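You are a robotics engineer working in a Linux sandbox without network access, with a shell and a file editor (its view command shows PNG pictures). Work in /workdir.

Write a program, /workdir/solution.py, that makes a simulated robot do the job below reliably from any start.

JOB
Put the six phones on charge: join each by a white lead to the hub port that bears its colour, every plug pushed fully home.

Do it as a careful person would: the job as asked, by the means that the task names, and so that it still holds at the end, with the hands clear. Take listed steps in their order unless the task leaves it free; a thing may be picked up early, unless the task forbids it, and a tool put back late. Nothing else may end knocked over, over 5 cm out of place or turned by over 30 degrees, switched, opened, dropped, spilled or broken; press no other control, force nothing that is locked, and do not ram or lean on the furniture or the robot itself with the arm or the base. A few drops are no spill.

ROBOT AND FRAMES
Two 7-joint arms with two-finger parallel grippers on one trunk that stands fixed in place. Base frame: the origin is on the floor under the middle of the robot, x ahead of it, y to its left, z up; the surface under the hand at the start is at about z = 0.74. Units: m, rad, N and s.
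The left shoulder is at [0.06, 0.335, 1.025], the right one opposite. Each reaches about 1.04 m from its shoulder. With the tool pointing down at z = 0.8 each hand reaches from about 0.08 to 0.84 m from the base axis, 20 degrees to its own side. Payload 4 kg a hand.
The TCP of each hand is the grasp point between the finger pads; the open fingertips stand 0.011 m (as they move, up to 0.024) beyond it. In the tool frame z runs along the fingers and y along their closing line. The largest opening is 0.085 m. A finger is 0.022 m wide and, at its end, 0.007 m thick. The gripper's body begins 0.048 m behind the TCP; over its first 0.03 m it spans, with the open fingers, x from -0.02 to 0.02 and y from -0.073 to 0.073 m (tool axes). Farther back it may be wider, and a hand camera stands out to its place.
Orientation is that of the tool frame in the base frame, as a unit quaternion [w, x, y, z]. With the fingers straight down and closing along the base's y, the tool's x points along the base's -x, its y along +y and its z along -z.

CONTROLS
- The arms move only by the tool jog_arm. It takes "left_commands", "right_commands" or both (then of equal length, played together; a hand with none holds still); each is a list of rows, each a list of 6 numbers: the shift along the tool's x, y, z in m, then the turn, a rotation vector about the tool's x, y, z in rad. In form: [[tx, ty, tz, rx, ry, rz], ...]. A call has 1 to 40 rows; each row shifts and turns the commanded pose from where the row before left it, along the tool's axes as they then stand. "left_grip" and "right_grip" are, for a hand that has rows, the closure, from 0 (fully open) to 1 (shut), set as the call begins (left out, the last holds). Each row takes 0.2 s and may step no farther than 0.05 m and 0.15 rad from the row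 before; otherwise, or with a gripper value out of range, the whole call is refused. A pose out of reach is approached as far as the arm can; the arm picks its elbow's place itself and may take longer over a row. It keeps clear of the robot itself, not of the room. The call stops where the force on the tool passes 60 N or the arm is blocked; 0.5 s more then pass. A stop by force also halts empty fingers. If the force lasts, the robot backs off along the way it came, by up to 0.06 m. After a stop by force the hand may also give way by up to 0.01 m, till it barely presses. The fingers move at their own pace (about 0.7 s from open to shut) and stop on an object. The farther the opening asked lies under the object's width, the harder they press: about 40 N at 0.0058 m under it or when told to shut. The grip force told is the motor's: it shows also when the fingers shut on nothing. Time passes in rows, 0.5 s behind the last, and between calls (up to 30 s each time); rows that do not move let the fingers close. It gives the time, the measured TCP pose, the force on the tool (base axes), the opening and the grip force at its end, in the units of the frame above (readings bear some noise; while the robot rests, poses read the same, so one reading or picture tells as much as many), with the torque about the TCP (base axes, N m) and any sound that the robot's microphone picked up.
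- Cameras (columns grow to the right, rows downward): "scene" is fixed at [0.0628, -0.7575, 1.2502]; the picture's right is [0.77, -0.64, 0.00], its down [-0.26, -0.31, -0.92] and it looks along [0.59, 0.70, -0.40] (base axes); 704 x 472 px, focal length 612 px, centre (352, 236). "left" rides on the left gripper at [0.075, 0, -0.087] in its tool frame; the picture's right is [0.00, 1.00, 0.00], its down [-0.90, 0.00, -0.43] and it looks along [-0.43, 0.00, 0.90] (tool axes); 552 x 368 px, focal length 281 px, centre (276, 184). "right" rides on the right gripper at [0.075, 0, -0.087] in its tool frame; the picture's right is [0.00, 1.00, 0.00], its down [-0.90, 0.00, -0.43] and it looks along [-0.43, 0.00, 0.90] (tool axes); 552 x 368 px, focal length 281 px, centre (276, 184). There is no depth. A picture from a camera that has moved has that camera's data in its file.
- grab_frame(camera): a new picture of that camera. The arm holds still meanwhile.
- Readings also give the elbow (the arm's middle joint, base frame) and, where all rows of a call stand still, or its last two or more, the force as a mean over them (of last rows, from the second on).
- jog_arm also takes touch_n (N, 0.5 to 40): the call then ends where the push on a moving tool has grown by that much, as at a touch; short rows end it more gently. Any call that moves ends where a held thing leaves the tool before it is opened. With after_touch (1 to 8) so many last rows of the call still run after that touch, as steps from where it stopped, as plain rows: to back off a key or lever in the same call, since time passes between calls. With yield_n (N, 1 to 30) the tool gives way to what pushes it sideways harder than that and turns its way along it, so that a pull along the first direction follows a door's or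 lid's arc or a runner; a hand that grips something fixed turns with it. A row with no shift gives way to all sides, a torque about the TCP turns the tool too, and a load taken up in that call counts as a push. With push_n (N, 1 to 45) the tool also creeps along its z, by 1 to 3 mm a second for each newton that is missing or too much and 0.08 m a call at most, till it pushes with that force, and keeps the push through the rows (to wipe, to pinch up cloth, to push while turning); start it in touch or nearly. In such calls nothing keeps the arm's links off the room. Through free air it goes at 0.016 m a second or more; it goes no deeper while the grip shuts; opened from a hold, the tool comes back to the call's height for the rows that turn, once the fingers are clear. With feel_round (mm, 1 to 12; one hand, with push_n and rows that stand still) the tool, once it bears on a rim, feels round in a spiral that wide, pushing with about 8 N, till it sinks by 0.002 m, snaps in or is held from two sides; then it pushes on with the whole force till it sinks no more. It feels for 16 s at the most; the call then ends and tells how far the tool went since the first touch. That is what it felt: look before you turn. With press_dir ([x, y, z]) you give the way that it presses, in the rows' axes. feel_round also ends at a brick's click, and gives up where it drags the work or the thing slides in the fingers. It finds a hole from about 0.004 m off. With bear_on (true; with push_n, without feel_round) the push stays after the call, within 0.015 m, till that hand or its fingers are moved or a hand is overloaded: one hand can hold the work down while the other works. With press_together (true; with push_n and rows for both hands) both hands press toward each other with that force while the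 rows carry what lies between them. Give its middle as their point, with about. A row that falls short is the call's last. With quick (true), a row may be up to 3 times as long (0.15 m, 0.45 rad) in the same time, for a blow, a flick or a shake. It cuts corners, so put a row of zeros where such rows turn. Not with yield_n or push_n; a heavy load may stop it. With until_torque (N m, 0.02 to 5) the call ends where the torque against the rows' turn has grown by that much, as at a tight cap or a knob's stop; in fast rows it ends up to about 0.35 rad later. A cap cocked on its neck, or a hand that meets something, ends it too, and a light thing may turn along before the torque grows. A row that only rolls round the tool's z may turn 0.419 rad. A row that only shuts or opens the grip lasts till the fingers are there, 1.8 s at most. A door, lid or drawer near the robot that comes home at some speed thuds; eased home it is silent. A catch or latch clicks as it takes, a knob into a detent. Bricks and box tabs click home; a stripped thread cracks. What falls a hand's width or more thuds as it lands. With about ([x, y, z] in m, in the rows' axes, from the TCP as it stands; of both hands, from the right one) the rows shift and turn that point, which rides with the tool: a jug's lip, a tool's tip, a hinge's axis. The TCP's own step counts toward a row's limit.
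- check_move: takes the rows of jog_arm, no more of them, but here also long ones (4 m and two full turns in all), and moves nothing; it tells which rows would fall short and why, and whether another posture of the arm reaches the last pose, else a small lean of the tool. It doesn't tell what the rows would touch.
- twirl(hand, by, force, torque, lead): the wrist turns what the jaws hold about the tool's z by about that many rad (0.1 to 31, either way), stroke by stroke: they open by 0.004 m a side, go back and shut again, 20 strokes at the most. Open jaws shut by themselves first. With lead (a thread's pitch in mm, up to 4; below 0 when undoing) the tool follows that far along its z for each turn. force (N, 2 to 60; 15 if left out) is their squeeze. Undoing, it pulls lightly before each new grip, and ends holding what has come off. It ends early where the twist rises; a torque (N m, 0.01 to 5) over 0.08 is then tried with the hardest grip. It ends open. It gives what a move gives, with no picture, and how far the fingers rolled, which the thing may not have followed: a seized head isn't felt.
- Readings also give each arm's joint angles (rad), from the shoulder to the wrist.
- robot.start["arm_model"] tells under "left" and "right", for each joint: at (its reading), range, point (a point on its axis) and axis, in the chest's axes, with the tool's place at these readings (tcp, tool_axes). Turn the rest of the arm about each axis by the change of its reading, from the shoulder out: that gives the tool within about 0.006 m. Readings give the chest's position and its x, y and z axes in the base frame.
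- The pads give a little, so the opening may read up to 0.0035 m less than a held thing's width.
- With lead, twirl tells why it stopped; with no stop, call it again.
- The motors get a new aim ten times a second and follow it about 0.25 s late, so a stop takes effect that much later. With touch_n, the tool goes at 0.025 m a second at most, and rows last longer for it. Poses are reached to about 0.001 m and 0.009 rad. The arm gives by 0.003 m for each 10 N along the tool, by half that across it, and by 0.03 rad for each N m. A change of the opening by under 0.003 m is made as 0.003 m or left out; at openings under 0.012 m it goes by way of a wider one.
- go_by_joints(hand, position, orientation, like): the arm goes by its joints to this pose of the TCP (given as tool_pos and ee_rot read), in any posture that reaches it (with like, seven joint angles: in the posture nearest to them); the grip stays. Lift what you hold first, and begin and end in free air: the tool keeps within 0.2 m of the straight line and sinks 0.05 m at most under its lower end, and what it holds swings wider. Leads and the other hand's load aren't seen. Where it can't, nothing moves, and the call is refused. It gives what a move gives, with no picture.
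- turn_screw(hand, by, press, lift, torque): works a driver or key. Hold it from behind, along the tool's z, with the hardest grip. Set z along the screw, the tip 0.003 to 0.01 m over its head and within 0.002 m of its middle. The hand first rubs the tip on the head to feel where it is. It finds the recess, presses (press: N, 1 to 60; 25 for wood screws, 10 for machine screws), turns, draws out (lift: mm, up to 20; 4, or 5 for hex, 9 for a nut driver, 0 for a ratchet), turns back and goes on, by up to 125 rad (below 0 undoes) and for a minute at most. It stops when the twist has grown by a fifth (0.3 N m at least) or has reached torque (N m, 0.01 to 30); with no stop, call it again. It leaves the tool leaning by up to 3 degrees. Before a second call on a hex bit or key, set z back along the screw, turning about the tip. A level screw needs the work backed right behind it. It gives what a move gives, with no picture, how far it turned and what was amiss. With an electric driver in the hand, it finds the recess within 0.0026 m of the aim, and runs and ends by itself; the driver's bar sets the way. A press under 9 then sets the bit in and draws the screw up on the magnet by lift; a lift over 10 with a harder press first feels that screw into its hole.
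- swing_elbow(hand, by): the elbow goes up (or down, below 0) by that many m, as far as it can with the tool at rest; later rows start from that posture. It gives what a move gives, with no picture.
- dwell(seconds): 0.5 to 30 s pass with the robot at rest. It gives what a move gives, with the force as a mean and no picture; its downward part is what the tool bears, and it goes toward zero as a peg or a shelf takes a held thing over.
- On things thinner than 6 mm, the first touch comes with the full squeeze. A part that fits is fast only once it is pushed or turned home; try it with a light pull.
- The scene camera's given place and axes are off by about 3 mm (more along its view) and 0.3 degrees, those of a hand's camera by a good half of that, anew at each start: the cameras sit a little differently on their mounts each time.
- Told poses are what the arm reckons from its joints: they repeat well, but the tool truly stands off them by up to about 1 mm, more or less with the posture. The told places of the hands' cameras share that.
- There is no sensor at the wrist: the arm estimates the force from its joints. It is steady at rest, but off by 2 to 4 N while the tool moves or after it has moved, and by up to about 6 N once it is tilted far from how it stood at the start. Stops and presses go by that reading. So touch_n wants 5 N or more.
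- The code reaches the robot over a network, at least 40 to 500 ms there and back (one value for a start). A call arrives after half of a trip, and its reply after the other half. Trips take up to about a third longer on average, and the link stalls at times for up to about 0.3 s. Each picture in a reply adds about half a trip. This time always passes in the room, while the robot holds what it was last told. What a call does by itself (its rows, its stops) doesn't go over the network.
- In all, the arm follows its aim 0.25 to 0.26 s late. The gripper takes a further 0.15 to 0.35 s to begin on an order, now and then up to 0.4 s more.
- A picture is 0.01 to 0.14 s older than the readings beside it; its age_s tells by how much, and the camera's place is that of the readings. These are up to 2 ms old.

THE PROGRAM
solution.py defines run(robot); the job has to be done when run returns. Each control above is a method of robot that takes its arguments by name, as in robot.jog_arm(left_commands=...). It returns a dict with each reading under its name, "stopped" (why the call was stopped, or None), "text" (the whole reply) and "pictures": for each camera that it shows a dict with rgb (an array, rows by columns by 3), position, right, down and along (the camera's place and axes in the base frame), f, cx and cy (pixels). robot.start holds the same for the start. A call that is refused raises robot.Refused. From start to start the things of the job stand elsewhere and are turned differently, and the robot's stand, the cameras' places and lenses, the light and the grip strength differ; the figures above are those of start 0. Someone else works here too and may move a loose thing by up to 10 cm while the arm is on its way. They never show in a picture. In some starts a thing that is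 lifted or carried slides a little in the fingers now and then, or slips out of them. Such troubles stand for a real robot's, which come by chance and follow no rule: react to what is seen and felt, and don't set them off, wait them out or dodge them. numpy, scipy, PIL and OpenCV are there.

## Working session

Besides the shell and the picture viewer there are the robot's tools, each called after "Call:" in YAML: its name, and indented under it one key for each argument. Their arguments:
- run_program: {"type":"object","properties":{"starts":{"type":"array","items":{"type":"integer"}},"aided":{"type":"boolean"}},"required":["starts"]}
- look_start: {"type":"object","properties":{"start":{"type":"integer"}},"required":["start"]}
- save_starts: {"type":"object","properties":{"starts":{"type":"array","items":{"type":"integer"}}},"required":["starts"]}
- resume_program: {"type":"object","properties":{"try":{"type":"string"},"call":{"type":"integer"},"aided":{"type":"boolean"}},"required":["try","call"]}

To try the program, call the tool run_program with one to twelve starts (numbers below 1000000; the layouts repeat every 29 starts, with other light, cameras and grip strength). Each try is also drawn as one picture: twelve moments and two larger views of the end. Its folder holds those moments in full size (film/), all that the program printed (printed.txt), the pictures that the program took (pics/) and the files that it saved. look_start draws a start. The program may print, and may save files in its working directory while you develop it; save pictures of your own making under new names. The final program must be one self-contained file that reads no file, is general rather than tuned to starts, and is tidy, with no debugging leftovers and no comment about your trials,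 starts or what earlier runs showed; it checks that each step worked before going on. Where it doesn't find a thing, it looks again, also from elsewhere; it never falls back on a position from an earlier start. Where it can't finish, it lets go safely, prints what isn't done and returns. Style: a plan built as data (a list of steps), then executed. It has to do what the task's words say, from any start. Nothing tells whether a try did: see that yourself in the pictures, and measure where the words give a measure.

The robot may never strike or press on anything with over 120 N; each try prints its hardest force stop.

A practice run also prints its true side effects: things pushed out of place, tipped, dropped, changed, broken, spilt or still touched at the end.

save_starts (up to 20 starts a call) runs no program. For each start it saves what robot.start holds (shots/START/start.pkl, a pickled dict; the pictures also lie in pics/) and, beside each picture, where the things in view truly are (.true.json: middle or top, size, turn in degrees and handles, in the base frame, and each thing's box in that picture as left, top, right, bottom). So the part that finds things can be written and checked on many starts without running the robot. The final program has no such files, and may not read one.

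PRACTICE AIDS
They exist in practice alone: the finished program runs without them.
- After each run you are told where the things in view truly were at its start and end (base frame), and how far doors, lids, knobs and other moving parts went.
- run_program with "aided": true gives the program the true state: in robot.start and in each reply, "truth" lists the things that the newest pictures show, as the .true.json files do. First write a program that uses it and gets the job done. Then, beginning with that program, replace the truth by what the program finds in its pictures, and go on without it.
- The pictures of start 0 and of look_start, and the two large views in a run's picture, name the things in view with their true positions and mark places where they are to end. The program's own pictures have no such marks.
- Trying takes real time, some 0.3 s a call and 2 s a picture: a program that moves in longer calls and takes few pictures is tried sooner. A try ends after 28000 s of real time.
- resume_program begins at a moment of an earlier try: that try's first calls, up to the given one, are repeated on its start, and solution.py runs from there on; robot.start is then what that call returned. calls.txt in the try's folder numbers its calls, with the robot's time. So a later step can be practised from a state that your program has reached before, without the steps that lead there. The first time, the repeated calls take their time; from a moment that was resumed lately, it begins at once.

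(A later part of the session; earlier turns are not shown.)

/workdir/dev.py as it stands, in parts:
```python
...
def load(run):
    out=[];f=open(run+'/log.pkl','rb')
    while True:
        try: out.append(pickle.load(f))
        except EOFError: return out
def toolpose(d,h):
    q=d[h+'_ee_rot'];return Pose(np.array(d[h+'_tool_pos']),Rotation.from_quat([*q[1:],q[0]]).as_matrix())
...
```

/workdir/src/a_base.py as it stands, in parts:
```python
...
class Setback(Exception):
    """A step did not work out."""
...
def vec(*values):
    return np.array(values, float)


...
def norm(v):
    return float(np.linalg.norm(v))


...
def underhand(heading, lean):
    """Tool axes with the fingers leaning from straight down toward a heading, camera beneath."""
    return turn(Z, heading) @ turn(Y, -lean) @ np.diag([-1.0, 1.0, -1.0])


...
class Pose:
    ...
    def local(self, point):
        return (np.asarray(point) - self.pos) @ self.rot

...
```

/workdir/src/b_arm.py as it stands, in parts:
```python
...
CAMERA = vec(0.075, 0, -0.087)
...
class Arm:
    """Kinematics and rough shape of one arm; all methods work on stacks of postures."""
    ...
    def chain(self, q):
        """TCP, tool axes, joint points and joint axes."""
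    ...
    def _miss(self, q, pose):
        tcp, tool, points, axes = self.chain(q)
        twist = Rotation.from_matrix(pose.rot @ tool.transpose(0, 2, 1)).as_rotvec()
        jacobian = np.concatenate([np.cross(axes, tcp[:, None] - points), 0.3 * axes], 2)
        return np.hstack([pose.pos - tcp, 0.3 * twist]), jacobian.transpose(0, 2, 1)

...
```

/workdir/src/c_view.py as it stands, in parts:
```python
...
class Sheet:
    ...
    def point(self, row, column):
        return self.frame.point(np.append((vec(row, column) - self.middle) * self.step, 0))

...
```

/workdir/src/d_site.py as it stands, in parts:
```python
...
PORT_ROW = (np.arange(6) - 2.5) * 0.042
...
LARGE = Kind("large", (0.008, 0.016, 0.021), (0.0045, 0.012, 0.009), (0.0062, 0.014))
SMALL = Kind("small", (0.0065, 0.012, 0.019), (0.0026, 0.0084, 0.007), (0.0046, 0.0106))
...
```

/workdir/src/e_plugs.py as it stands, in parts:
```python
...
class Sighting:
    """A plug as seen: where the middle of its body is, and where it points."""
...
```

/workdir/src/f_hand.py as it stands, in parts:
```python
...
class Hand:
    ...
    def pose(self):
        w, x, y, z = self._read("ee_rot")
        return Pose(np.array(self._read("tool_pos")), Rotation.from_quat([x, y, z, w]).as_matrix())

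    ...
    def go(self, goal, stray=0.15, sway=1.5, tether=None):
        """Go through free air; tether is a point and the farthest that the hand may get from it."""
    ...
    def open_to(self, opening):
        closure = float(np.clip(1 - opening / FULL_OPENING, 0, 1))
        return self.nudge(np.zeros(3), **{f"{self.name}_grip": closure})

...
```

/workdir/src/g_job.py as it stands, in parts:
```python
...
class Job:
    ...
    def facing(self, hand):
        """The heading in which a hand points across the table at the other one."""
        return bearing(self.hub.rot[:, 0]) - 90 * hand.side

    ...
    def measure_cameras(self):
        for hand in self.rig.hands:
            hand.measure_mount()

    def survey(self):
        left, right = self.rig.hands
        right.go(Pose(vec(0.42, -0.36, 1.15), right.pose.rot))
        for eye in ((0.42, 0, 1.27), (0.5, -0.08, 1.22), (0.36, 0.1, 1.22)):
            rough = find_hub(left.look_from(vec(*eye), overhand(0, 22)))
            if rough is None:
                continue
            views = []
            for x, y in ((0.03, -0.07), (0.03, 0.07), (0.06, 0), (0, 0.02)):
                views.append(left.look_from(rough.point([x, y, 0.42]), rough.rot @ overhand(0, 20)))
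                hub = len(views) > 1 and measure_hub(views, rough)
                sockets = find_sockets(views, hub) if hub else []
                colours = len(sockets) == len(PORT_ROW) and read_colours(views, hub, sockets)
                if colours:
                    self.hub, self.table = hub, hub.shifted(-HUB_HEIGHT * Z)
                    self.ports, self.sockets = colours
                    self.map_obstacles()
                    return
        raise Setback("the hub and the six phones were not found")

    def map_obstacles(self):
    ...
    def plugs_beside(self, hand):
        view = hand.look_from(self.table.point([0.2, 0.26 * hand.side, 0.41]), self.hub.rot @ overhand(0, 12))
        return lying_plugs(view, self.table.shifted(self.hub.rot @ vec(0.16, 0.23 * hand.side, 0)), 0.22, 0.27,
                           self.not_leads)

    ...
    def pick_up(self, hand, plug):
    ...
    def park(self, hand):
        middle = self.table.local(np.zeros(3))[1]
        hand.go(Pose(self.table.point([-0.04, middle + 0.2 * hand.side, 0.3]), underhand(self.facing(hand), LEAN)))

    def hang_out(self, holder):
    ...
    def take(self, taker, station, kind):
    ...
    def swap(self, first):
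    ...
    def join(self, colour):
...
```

Call:
run_program:
  starts: [1,17]
  aided: true

```text
start 1: the program ran to its end; ended at 18 s after 9 calls; force stops 0; side effects: none; picture: runs/010_start1/film.png
truly, at the start (base frame, m): white charging lead middle [0.549, 0.336, 0.742]; large lead plug middle [0.656, 0.311, 0.744], turned -135.0 degrees; small lead plug middle [0.668, 0.261, 0.743], turned -110.0 degrees; white charging lead middle [0.482, 0.346, 0.743]; large lead plug middle [0.601, 0.308, 0.744], turned -116.0 degrees; small lead plug middle [0.588, 0.269, 0.743], turned -115.0 degrees; white charging lead middle [0.404, 0.138, 0.742]; large lead plug middle [0.522, 0.179, 0.744], turned -73.0 degrees; small lead plug middle [0.534, 0.139, 0.743], turned -73.0 degrees; white charging lead middle [0.509, -0.294, 0.743]; large lead plug middle [0.634, -0.297, 0.744], turned -97.0 degrees; small lead plug middle [0.632, -0.34, 0.743], turned -98.0 degrees; white charging lead middle [0.457, -0.279, 0.744]; large lead plug middle [0.586, -0.271, 0.744], turned -95.0 degrees; small lead plug middle [0.58, -0.307, 0.743], turned -95.0 degrees; white charging lead middle [0.385, -0.456, 0.742]
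truly, at the end (base frame, m): white charging lead middle [0.549, 0.336, 0.742]; large lead plug middle [0.656, 0.311, 0.744], turned -135.0 degrees; small lead plug middle [0.668, 0.261, 0.743], turned -110.0 degrees; white charging lead middle [0.482, 0.346, 0.743]; large lead plug middle [0.601, 0.308, 0.744], turned -116.0 degrees; small lead plug middle [0.588, 0.269, 0.743], turned -115.0 degrees; white charging lead middle [0.404, 0.138, 0.742]; large lead plug middle [0.522, 0.179, 0.744], turned -73.0 degrees; small lead plug middle [0.534, 0.139, 0.743], turned -73.0 degrees; white charging lead middle [0.509, -0.294, 0.743]; large lead plug middle [0.634, -0.297, 0.744], turned -97.0 degrees; small lead plug middle [0.632, -0.34, 0.743], turned -98.0 degrees; white charging lead middle [0.457, -0.279, 0.744]; large lead plug middle [0.586, -0.271, 0.744], turned -95.0 degrees; small lead plug middle [0.58, -0.307, 0.743], turned -95.0 degrees; white charging lead middle [0.385, -0.456, 0.742]
Traceback (most recent call last):
  File "solution.py", line 1062, in run
    try: _run(_Rec(robot))
         ~~~~^^^^^^^^^^^^^
  File "solution.py", line 1031, in run
    j.park(A.other)
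    ~~~~~~^^^^^^^^^
  File "solution.py", line 906, in park
    hand.go(Pose(self.table.point([-0.04, middle + 0.2 * hand.side, 0.3]), underhand(self.facing(hand), LEAN)))
    ~~~~~~~^^^^^^^^^^^^^^^^^^^^^^^^^^^^^^^^^^^^^^^^^^^^^^^^^^^^^^^^^^^^^^^^^^^^^^^^^^^^^^^^^^^^^^^^^^^^^^^^^^^^
  File "solution.py", line 736, in go
    for pose, joints in self.planner().route(self.joints, self.pose, goal, stray, sway, tether):
                        ~~~~~~~~~~~~~~~~~~~~^^^^^^^^^^^^^^^^^^^^^^^^^^^^^^^^^^^^^^^^^^^^^^^^^^^
  File "solution.py", line 303, in route
    raise NoWay(f"no safe way to {np.round(goal.pos, 3)}")
<run_path>.NoWay: no safe way to [ 0.383 -0.199  1.04 ]

start 17: the program ran to its end; ended at 20 s after 9 calls; force stops 0; side effects: none; picture: runs/010_start17/film.png
truly, at the start (base frame, m): white charging lead middle [0.399, 0.373, 0.742]; large lead plug middle [0.526, 0.396, 0.744], turned -89.0 degrees; small lead plug middle [0.526, 0.354, 0.743], turned -89.0 degrees; white charging lead middle [0.569, 0.289, 0.742]; large lead plug middle [0.697, 0.276, 0.744], turned -105.0 degrees; small lead plug middle [0.685, 0.236, 0.743], turned -105.0 degrees; white charging lead middle [0.371, 0.233, 0.742]; large lead plug middle [0.498, 0.223, 0.744], turned -104.0 degrees; small lead plug middle [0.488, 0.182, 0.743], turned -104.0 degrees; white charging lead middle [0.597, -0.278, 0.743]; large lead plug middle [0.713, -0.221, 0.744], turned -80.0 degrees; small lead plug middle [0.724, -0.265, 0.743], turned -74.0 degrees; white charging lead middle [0.484, -0.301, 0.743]; large lead plug middle [0.612, -0.287, 0.744], turned -92.0 degrees; small lead plug middle [0.607, -0.324, 0.744], turned -97.0 degrees; white charging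 lead middle [0.431, -0.446, 0.74]
truly, at the end (base frame, m): white charging lead middle [0.399, 0.373, 0.742]; large lead plug middle [0.526, 0.396, 0.744], turned -89.0 degrees; small lead plug middle [0.526, 0.354, 0.743], turned -89.0 degrees; white charging lead middle [0.569, 0.289, 0.742]; large lead plug middle [0.697, 0.276, 0.744], turned -105.0 degrees; small lead plug middle [0.685, 0.236, 0.743], turned -105.0 degrees; white charging lead middle [0.371, 0.233, 0.742]; large lead plug middle [0.498, 0.223, 0.744], turned -104.0 degrees; small lead plug middle [0.488, 0.182, 0.743], turned -104.0 degrees; white charging lead middle [0.597, -0.278, 0.743]; large lead plug middle [0.713, -0.221, 0.744], turned -80.0 degrees; small lead plug middle [0.724, -0.265, 0.743], turned -74.0 degrees; white charging lead middle [0.484, -0.301, 0.743]; large lead plug middle [0.612, -0.287, 0.744], turned -92.0 degrees; small lead plug middle [0.607, -0.324, 0.744], turned -97.0 degrees; white charging lead middle [0.431, -0.446, 0.74]
Traceback (most recent call last):
  File "solution.py", line 1062, in run
    try: _run(_Rec(robot))
         ~~~~^^^^^^^^^^^^^
  File "solution.py", line 1031, in run
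    j.park(A.other)
    ~~~~~~^^^^^^^^^
  File "solution.py", line 906, in park
    hand.go(Pose(self.table.point([-0.04, middle + 0.2 * hand.side, 0.3]), underhand(self.facing(hand), LEAN)))
    ~~~~~~~^^^^^^^^^^^^^^^^^^^^^^^^^^^^^^^^^^^^^^^^^^^^^^^^^^^^^^^^^^^^^^^^^^^^^^^^^^^^^^^^^^^^^^^^^^^^^^^^^^^^
  File "solution.py", line 736, in go
    for pose, joints in self.planner().route(self.joints, self.pose, goal, stray, sway, tether):
                        ~~~~~~~~~~~~~~~~~~~~^^^^^^^^^^^^^^^^^^^^^^^^^^^^^^^^^^^^^^^^^^^^^^^^^^^
  File "solution.py", line 303, in route
    raise NoWay(f"no safe way to {np.round(goal.pos, 3)}")
<run_path>.NoWay: no safe way to [ 0.433 -0.201  1.039]
```

```bash
cd /workdir && cat > mock.py <<'EOF'
"""kinematic mock: no contact, no pictures"""
from dev import *
import dev,builtins
class Mock:
    class Refused(Exception): pass
    def __init__(s,start,verbose=False):
        d=pickle.load(open(f'/workdir/shots/{start}/start.pkl','rb'));s.start={k:v for k,v in d.items() if k!='pictures'};s.st=dict(s.start);s.v=verbose
        s.arm={h:Arm(d['arm_model'][h],np.array(d['chest position'])) for h in('left','right')};s.t=0;s.n=0;s.minmargin=9
    def set(s,h,q):
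        p,R=s.arm[h].chain(q[None])[:2];x,y,z,w=Rotation.from_matrix(R[0]).as_quat()
        s.st.update({h+'_joint angles':q.tolist(),h+'_tool_pos':p[0].tolist(),h+'_ee_rot':[w,x,y,z],'t':round(s.t,1),'stopped':None,'text':''});return dict(s.st)
    def go_by_joints(s,hand,position,orientation,like):
        q=np.array(like);dq=np.abs(q-s.st[hand+'_joint angles']);s.t+=.9+dq.max()/.35;s.n+=1
        if s.v:
            f=sys._getframe(3)
            while f.f_code.co_name in('go','look_from'): f=f.f_back
            print(f'{f.f_code.co_name:10s}',hand[0],np.round(position,2),q.round(2),'dq',dq.max().round(2),'J',dq.argmax()+1)
        return s.set(hand,q)
    def jog_arm(s,**k):
        h='left' if 'left_commands' in k else 'right';q=np.array(s.st[h+'_joint angles']);P=toolpose(s.st,h);A=s.arm[h]
        for r in k[h+'_commands']:
            P=P*Pose(np.array(r[:3]),Rotation.from_rotvec(r[3:]).as_matrix());s.t+=.2
            for _ in range(8):
                m,J=A._miss(q[None],P);q=np.clip(q+J[0].T@np.linalg.solve(J[0]@J[0].T+1e-5*np.eye(6),m[0]),A.low,A.high)
            if norm(m[0])>1e-3: raise Setback(f'jog fell short {h} {P.pos} {q}')
        s.t+=.7
        if h+'_grip' in k: s.st[h+'_width']=max(.085*(1-k[h+'_grip']),.014);s.t+=.6
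        return s.set(h,q)
    def dwell(s,seconds): s.t+=seconds;return s.set('left',np.array(s.st['left_joint angles']))
    def grab_frame(s,camera): s.t+=.4;return {'pictures':{camera:dict(rgb=np.zeros((4,4,3),np.uint8),right=X,down=Y,along=Z,f=1,cx=1,cy=1)}}
STAND={0:(.522,-.05),1:(.422,-.05),2:(.472,0),3:(.422,.05),4:(.372,-.05),5:(.372,0),7:(.522,-.15),12:(.372,-.15),18:(.422,-.1),27:(.522,-.1),28:(.372,-.1),21:(.422,0),13:(.522,0)}
SOCK=dict(red=(.078,.088,.1147),yellow=(.078,0,.1147),blue=(.078,-.088,.1147),purple=(.14,.088,.1367),orange=(.14,0,.1367),green=(.14,-.088,.1367))
def stub_site(start):
    H=Pose(vec(*STAND[start],.781),np.eye(3))
    dev.find_hub=lambda v:H;dev.measure_hub=lambda v,r:H;dev.find_mount=lambda s,t:CAMERA
    dev.find_sockets=lambda v,h:[H.point(p) for p in SOCK.values()]
    dev.read_colours=lambda v,h,s:({c:H.point([0,y,0]) for c,y in zip('blue green yellow orange red purple'.split(),PORT_ROW)},{c:H.point(p) for c,p in SOCK.items()})
    dev.locate_hole=lambda v,near,k,r:near.pos
    return H
def true_plugs(start):
    out=[]
    for s in range(start,90,29):
        for f in glob.glob(f'/workdir/shots/{s}/pics/*.true.json'):
            d=json.load(open(f));d=d if isinstance(d,list) else d.get('things',d)
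            for x in d:
                if 'plug' in x['name'] and all(norm(np.array(x['centre'])-p.pos)>.005 for p in out):
                    out.append(Sighting(LARGE if x['name'][0]=='l' else SMALL,np.array(x['centre']),x['yaw']+90,.9,0))
    return out
EOF
cat > t9.py <<'EOF'
from mock import *
import traceback
def one(start,verbose,colours):
    H=stub_site(start);r=Mock(start,verbose);j=Job(r);L,R=j.rig.hands
    P=true_plugs(start)
    dev.lying_plugs=lambda v,a,hx,hy,hid:[p for p in P if (np.abs(a.local(p.pos)[:2])<(hx,hy)).all()]
    Job.hanging=lambda s,v,st,k,t:Pose(st,underhand(s.facing(t),0))
    dev.print=lambda *a,**k:None
    j.measure_cameras();j.survey()
    for n,colour in enumerate(colours):
        A,kind=((L,LARGE),(R,SMALL))[n%2]
        j.park(A.other);A.open_to(.085)
        Q=[p for p in j.plugs_beside(A) if p.kind is kind]
        if not Q: Q=[Sighting(kind,H.point([.1,.3*A.side,-.037]),0,.9,0)]
        p=min(Q,key=lambda p:abs(p.pos[1]-j.hub.pos[1]))
        j.pick_up(A,p)
        if any(p is x for x in P): P[:]=[x for x in P if x is not p]
        st=j.hang_out(A);j.take(A.other,st,SMALL if kind is LARGE else LARGE)
        st,k=j.swap(A);j.take(A,st,k);j.join(colour)
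    return r.t,r.n
for s in ([int(a) for a in sys.argv[1:]] or STAND):
    t=time.time()
    try: print(s,STAND[s],one(s,len(sys.argv)>1,'purple red orange yellow green blue'.split()[:2 if len(sys.argv)>1 else 6]),round(time.time()-t))
    except Setback as e: print(s,STAND[s],e,[f'{f.name}:{f.lineno}' for f in traceback.extract_tb(e.__traceback__)][1:-1])
EOF
python3 - <<'EOF'
s=open('/workdir/src/g_job.py').read()
s=s.replace("                    self.map_obstacles()\n","                    self.map_obstacles()\n                    left.go(Pose(vec(0.42, 0.3, 1.15), left.pose.rot))\n")
open('/workdir/src/g_job.py','w').write(s)
EOF
python3 t9.py 1
```

```text
survey     r [ 0.42 -0.36  1.15] [-1.05  0.42 -1.5   1.38  0.43  1.71  2.77] dq 0.44 J 1
survey     l [ 0.38 -0.    1.16] [ 1.01  0.18  0.    1.36  0.33  1.4  -1.03] dq 3.34 J 7
survey     l [ 0.41 -0.12  1.09] [ 1.07  0.49  0.    1.12  0.31  1.37 -1.11] dq 0.31 J 2
survey     l [0.41 0.02 1.09] [ 0.9   0.2   0.    1.53  0.29  1.2  -0.98] dq 0.42 J 4
survey     l [0.42 0.3  1.15] [ 0.94 -0.21  0.65  1.73  0.23  1.25 -0.32] dq 0.65 J 7
1 (0.422, -0.05) no safe way to [ 0.382 -0.2    1.04 ] ['one:12', 'park:907', 'go:736']
```

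```bash
cd /workdir && ls && wc -l src/*.py && cat src/a_base.py src/b_arm.py
```

```text
build.py
dev.py
exp1.py
exp2.py
exp_old.py
geo.py
kin.py
lib0.py
mock.py
mont.py
pics
runs
shots
solution.py
src
start0
stats.py
t1.py
t2.py
t3.py
t4.py
t5.py
t6.py
t7.py
t8.py
t9.py
up.py
v
  100 src/a_base.py
  218 src/b_arm.py
  134 src/c_view.py
  137 src/d_site.py
   86 src/e_plugs.py
  100 src/f_hand.py
  244 src/g_job.py
   22 src/z_dev.py
 1041 total
"""Join six phones to the hub ports of their colours with six white leads.

For each phone a lead is lifted off the table by one plug, so that the other plug hangs straight
down. The second hand takes that plug, the first hand lets go and takes its own plug again as it
hangs. Both plugs then point down in the same known grip, and are pushed home one after the other.
"""
import itertools
from dataclasses import dataclass

import cv2
import numpy as np
from scipy.optimize import least_squares, linear_sum_assignment
from scipy.spatial.transform import Rotation

MM = 0.001
X, Y, Z = np.eye(3)


class Setback(Exception):
    """A step did not work out."""


class NoWay(Setback):
    """The arm has no safe way to a pose."""


# ---------------------------------------------------------------- geometry

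def vec(*values):
    return np.array(values, float)


def unit(v):
    return v / np.linalg.norm(v, axis=-1, keepdims=True)


def norm(v):
    return float(np.linalg.norm(v))


def turn(axis, degrees):
    return Rotation.from_rotvec(axis * np.radians(degrees)).as_matrix()


def wrap(angle, period=360.0):
    return (angle + period / 2) % period - period / 2


def bearing(v):
    return float(np.degrees(np.arctan2(v[1], v[0])))


def along(heading):
    return turn(Z, heading) @ X


def underhand(heading, lean):
    """Tool axes with the fingers leaning from straight down toward a heading, camera beneath."""
    return turn(Z, heading) @ turn(Y, -lean) @ np.diag([-1.0, 1.0, -1.0])


def overhand(heading, lean):
    """The same with the camera on top."""
    return underhand(heading, lean) @ turn(Z, 180)


@dataclass
class Pose:
    pos: np.ndarray
    rot: np.ndarray

    def point(self, local):
        return self.pos + np.asarray(local) @ self.rot.T

    def local(self, point):
        return (np.asarray(point) - self.pos) @ self.rot

    def __mul__(self, inner):
        return Pose(self.point(inner.pos), self.rot @ inner.rot)

    def inverse(self):
        return Pose(-self.pos @ self.rot, self.rot.T)

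    def shifted(self, shift):
        return Pose(self.pos + shift, self.rot)

    def backed(self, distance):
        return self.shifted(-distance * self.rot[:, 2])

    def turned(self, rot, about):
        return Pose(about + rot @ (self.pos - about), rot @ self.rot)

    def turn_to(self, other):
        return Rotation.from_matrix(self.rot.T @ other.rot).as_rotvec()

    def toward(self, other, share):
        part = Rotation.from_rotvec(share * self.turn_to(other)).as_matrix()
        return Pose(self.pos + share * (other.pos - self.pos), self.rot @ part)


# ---------------------------------------------------------------- arms

WRIST = 0.3095          # from the middle of the wrist to the TCP
FULL_OPENING = 0.085
CAMERA = vec(0.075, 0, -0.087)
FINGER_END = 0.024      # how far the nearly shut fingers stand beyond the TCP
PAD_HALF = 0.011


def zyz_angles(rot):
    """Both sets of z-y-z angles of a stack of rotations."""
    a = np.arctan2(rot[:, 1, 2], rot[:, 0, 2])
    b = np.arccos(np.clip(rot[:, 2, 2], -1, 1))
    c = np.arctan2(rot[:, 2, 1], -rot[:, 2, 0])
    return np.stack([a, b, c], 1), np.stack([a + np.pi, -b, c + np.pi], 1)


class Arm:
    """Kinematics and rough shape of one arm; all methods work on stacks of postures."""

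    SWIVELS = np.radians(np.arange(-72, 73, 12))
    # Balls that cover the wrist and the gripper: x, y, z in the tool frame, and radius.
    HAND = np.array([
        [0, 0, -0.265, 0.046], [0, 0, -0.215, 0.046], [0, 0, -0.17, 0.046], [0, 0, -0.125, 0.042],
        [0.055, 0.025, -0.165, 0.025], [0.055, -0.025, -0.165, 0.025], [0.08, 0, -0.1, 0.022],
        [-0.048, 0, -0.11, 0.02], [0, 0.025, -0.085, 0.036], [0, -0.025, -0.085, 0.036],
        [0, 0.046, -0.052, 0.021], [0, -0.046, -0.052, 0.021]])

    def __init__(self, model, chest):
        self.low, self.high = np.array(model["range"]).T
        self.points = np.array(model["point"]) + chest
        self.axes = unit(np.array(model["axis"]))
        self.tcp = np.array(model["tcp"]) + chest
        self.tool = Rotation.from_matrix(np.array(model["tool_axes"]).T).as_matrix()
        upright = self.chain(-np.array([model["at"]]))
        self.tcp, self.tool, self.points, self.axes = (part[0] for part in upright)
        self.shoulder = self.points[1]
        self.upper = self.points[3, 2] - self.points[1, 2]
        self.fore = self.points[5, 2] - self.points[3, 2]

    def chain(self, q):
        """TCP, tool axes, joint points and joint axes."""
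        rot, shift = np.tile(np.eye(3), (len(q), 1, 1)), np.zeros((len(q), 3))
        points, axes = [], []
        for point, axis, angle in zip(self.points, self.axes, q.T):
            points.append(rot @ point + shift)
            axes.append(rot @ axis)
            k = np.cross(np.eye(3), axis)
            angle = angle[:, None, None]
            rot = rot @ (np.eye(3) + np.sin(angle) * k + (1 - np.cos(angle)) * (k @ k))
            shift = points[-1] - rot @ point
        return rot @ self.tcp + shift, rot @ self.tool, np.stack(points, 1), np.stack(axes, 1)

    def _miss(self, q, pose):
        tcp, tool, points, axes = self.chain(q)
        twist = Rotation.from_matrix(pose.rot @ tool.transpose(0, 2, 1)).as_rotvec()
        jacobian = np.concatenate([np.cross(axes, tcp[:, None] - points), 0.3 * axes], 2)
        return np.hstack([pose.pos - tcp, 0.3 * twist]), jacobian.transpose(0, 2, 1)

    def postures(self, pose):
        """Postures that reach a pose, and how awkward each one is."""
        reach = pose.backed(WRIST).pos - self.shoulder
        span, out = norm(reach), unit(reach)
        if not 0.24 < span < self.upper + self.fore - 0.004:
            return np.zeros((0, 7)), np.zeros(0)
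        mid = (self.upper ** 2 - self.fore ** 2 + span ** 2) / (2 * span)
        up = unit(Z - out * out[2])
        circle = np.outer(np.cos(self.SWIVELS), up) + np.outer(np.sin(self.SWIVELS), np.cross(up, out))
        elbow = mid * out + np.sqrt(self.upper ** 2 - mid ** 2) * circle
        upper, fore = unit(elbow), unit(reach - elbow)
        hinge = unit(np.cross(upper, fore))
        at_shoulder = np.stack([np.cross(hinge, upper), hinge, upper], 2)
        at_elbow = np.stack([np.cross(hinge, fore), hinge, fore], 2)
        at_wrist = at_elbow.transpose(0, 2, 1) @ pose.rot @ self.tool.T
        bend = np.arccos((upper * fore).sum(1))[:, None]
        q = np.vstack([np.hstack([a, bend, b])
                       for a in zyz_angles(at_shoulder) for b in zyz_angles(at_wrist)])
        q = wrap(q * np.sign(self.axes.sum(1)), 2 * np.pi)
        for _ in range(5):
            miss, jac = self._miss(q, pose)
            pull = np.linalg.solve(jac @ jac.transpose(0, 2, 1) + 1e-4 * np.eye(6), miss[..., None])
            q = q + np.clip((jac.transpose(0, 2, 1) @ pull)[..., 0], -0.2, 0.2)
        miss, jac = self._miss(q, pose)
        room = np.minimum(q - self.low, self.high - q)
        agility = np.linalg.svd(jac, compute_uv=False)[:, -1]
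        cost = (12 * (np.maximum(0, 0.35 - room) ** 2).sum(1) + 1.2 * np.tile(self.SWIVELS, 4) ** 2
                + 20 * np.maximum(0, 0.08 - agility) + 0.05 * (q[:, [2, 4]] ** 2).sum(1) + 0.3 * (q[:, 5] < 0))
        good = (np.linalg.norm(miss, axis=1) < 0.5 * MM) & (room.min(1) > 0.04)
        return q[good], cost[good]

    def balls(self, q, opening):
        """Middles and radii of balls that cover the arm."""
        tcp, tool, points, _ = self.chain(q)
        side = opening / 2
        end = FINGER_END - 0.013 * (opening / FULL_OPENING) ** 3
        fingers = [[x, sign * (side + out), end + z, radius] for sign in (1, -1) for x, out, z, radius in (
            (0, 0.014, -0.048, 0.016), (0, 0.007, -0.025, 0.012),
            (0.006, 0.003, -0.005, 0.005), (-0.006, 0.003, -0.005, 0.005))]
        hand = np.vstack([self.HAND, fingers])
        links = [points[:, a] + share * (points[:, b] - points[:, a])
                 for a, b in ((1, 3), (3, 5)) for share in (0.25, 0.5, 0.75, 1)]
        middles = np.concatenate([np.stack(links, 1), tcp[:, None] + hand[:, :3] @ tool.transpose(0, 2, 1)], 1)
        return middles, np.concatenate([np.full(len(links), 0.052), hand[:, 3]])


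@dataclass
class Block:
    """A box to keep clear of: its corners in a frame, and the gap wanted."""
    frame: Pose
    low: tuple
    high: tuple
    gap: float

    def distance(self, points):
        local = self.frame.local(points)
        outside = np.maximum(self.low - local, local - self.high)
        return np.linalg.norm(np.maximum(outside, 0), axis=-1) + np.minimum(outside.max(-1), 0)


BASE = Pose(np.zeros(3), np.eye(3))
TRUNK = Block(BASE, (-0.09, -0.04, 0), (-0.02, 0.04, 1.8), 0.04)
ARM_GAP = 0.03


class Planner:
    """Finds chains of postures between which an arm can go by its joints without touching anything."""

    def __init__(self, arm, opening, blocks, other_balls):
        self.arm, self.opening, self.blocks, self.other = arm, opening, blocks, other_balls
        self.gaps = np.array([block.gap for block in blocks] + [ARM_GAP, ARM_GAP])

    def clearance(self, q):
        """For each posture: the gap to each block, to the other arm, and from the hand to its own shoulder."""
        middles, radii = self.arm.balls(q, self.opening)
        gaps = [(block.distance(middles) - radii).min(1) for block in self.blocks]
        column = self.arm.shoulder - np.outer([0, 0.08, 0.16, 0.24], Z)
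        for first, (others, sizes) in ((0, self.other), (7, (column, np.full(4, 0.055)))):
            apart = np.linalg.norm(middles[:, first:, None] - others, axis=-1)
            gaps.append((apart - radii[first:, None] - sizes).min((1, 2)))
        return np.stack(gaps, 1)

    def postures(self, pose):
        q, cost = self.arm.postures(pose)
        if not len(q):
            return q, cost
        gaps = self.clearance(q)
        cost = cost + 25 * np.maximum(0, self.gaps - gaps).sum(1)
        free = gaps.min(1) > -2 * MM
        return q[free], cost[free]

    def effort(self, *poses):
        """How awkward it is to reach all these poses; infinite where one is out of reach."""
        return sum(self.postures(pose)[1].min(initial=np.inf) for pose in poses)

    def _passes(self, q0, q1, stray, sway, tether):
        q = np.linspace(q0, q1, int(np.abs(q1 - q0).max() / 0.06) + 3)
        tcp, tool = self.arm.chain(q)[:2]
        line = tcp[-1] - tcp[0]
        share = np.clip((tcp - tcp[0]) @ line / (line @ line + 1e-9), 0, 1)
        if np.linalg.norm(tcp - tcp[0] - np.outer(share, line), axis=1).max() > stray:
            return False
        if tcp[:, 2].min() < min(tcp[0, 2], tcp[-1, 2]) - 0.04:
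            return False
        turned = [np.arccos(np.clip(((tool * end).sum((1, 2)) - 1) / 2, -1, 1)) for end in (tool[0], tool[-1])]
        if (turned[0] + turned[1] - turned[0][-1]).max() > sway:
            return False
        if tether is not None:
            stretch = np.linalg.norm(tcp - tether[0], axis=1)
            if stretch.max() > max(tether[1], stretch[0] + 0.01):
                return False
        gaps = self.clearance(q)
        return bool((gaps >= np.minimum(self.gaps, np.minimum(gaps[0], gaps[-1])) - 4 * MM).all())

    def route(self, q0, start, goal, stray, sway, tether):
        """Poses and postures to go through, the goal last."""
        for legs, rise in ((1, 0), (2, 0), (3, 0), (2, 0.08), (4, 0.06), (6, 0), (4, 0.16)):
            poses = [start.toward(goal, k / legs).shifted(Z * rise * np.sin(np.pi * k / legs))
                     for k in range(1, legs)] + [goal]
            layers = [(q0[None], np.zeros(1))] + [self.postures(pose) for pose in poses]
            if not len(layers[-1][0]):
                break
            if not all(len(q) for q, _ in layers):
                continue
            edges = []
            for (a, _), (b, cost) in zip(layers, layers[1:]):
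                change = np.abs(a[:, None] - b)
                edges.append(0.6 * change.max(2) + 0.1 * change.sum(2) + cost * (1 if b is layers[-1][0] else 0.3))
            tested, limit = {}, None
            for _ in range(25 * legs):
                picks, total = cheapest_chain(edges)
                limit = total + 2.0 if limit is None else limit
                if not total <= min(limit, 1e6):
                    break
                for k, edge in enumerate(zip(picks, picks[1:])):
                    if (k, edge) not in tested:
                        ends = layers[k][0][edge[0]], layers[k + 1][0][edge[1]]
                        tested[k, edge] = self._passes(*ends, stray, sway, tether)
                    if not tested[k, edge]:
                        edges[k][edge] = np.inf
                        break
                else:
                    return [(pose, layer[0][pick]) for pose, layer, pick in zip(poses, layers[1:], picks[1:])]
        raise NoWay(f"no safe way to {np.round(goal.pos, 3)}")


def cheapest_chain(edges):
    """The cheapest way through layers that are joined by these tables of costs."""
    total, parents = np.zeros(1), []
    for table in edges:
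        through = total[:, None] + table
        parents.append(through.argmin(0))
        total = through.min(0)
    picks = [int(total.argmin())]
    for parent in reversed(parents):
        picks.append(int(parent[picks[-1]]))
    return picks[::-1], float(total.min())
```

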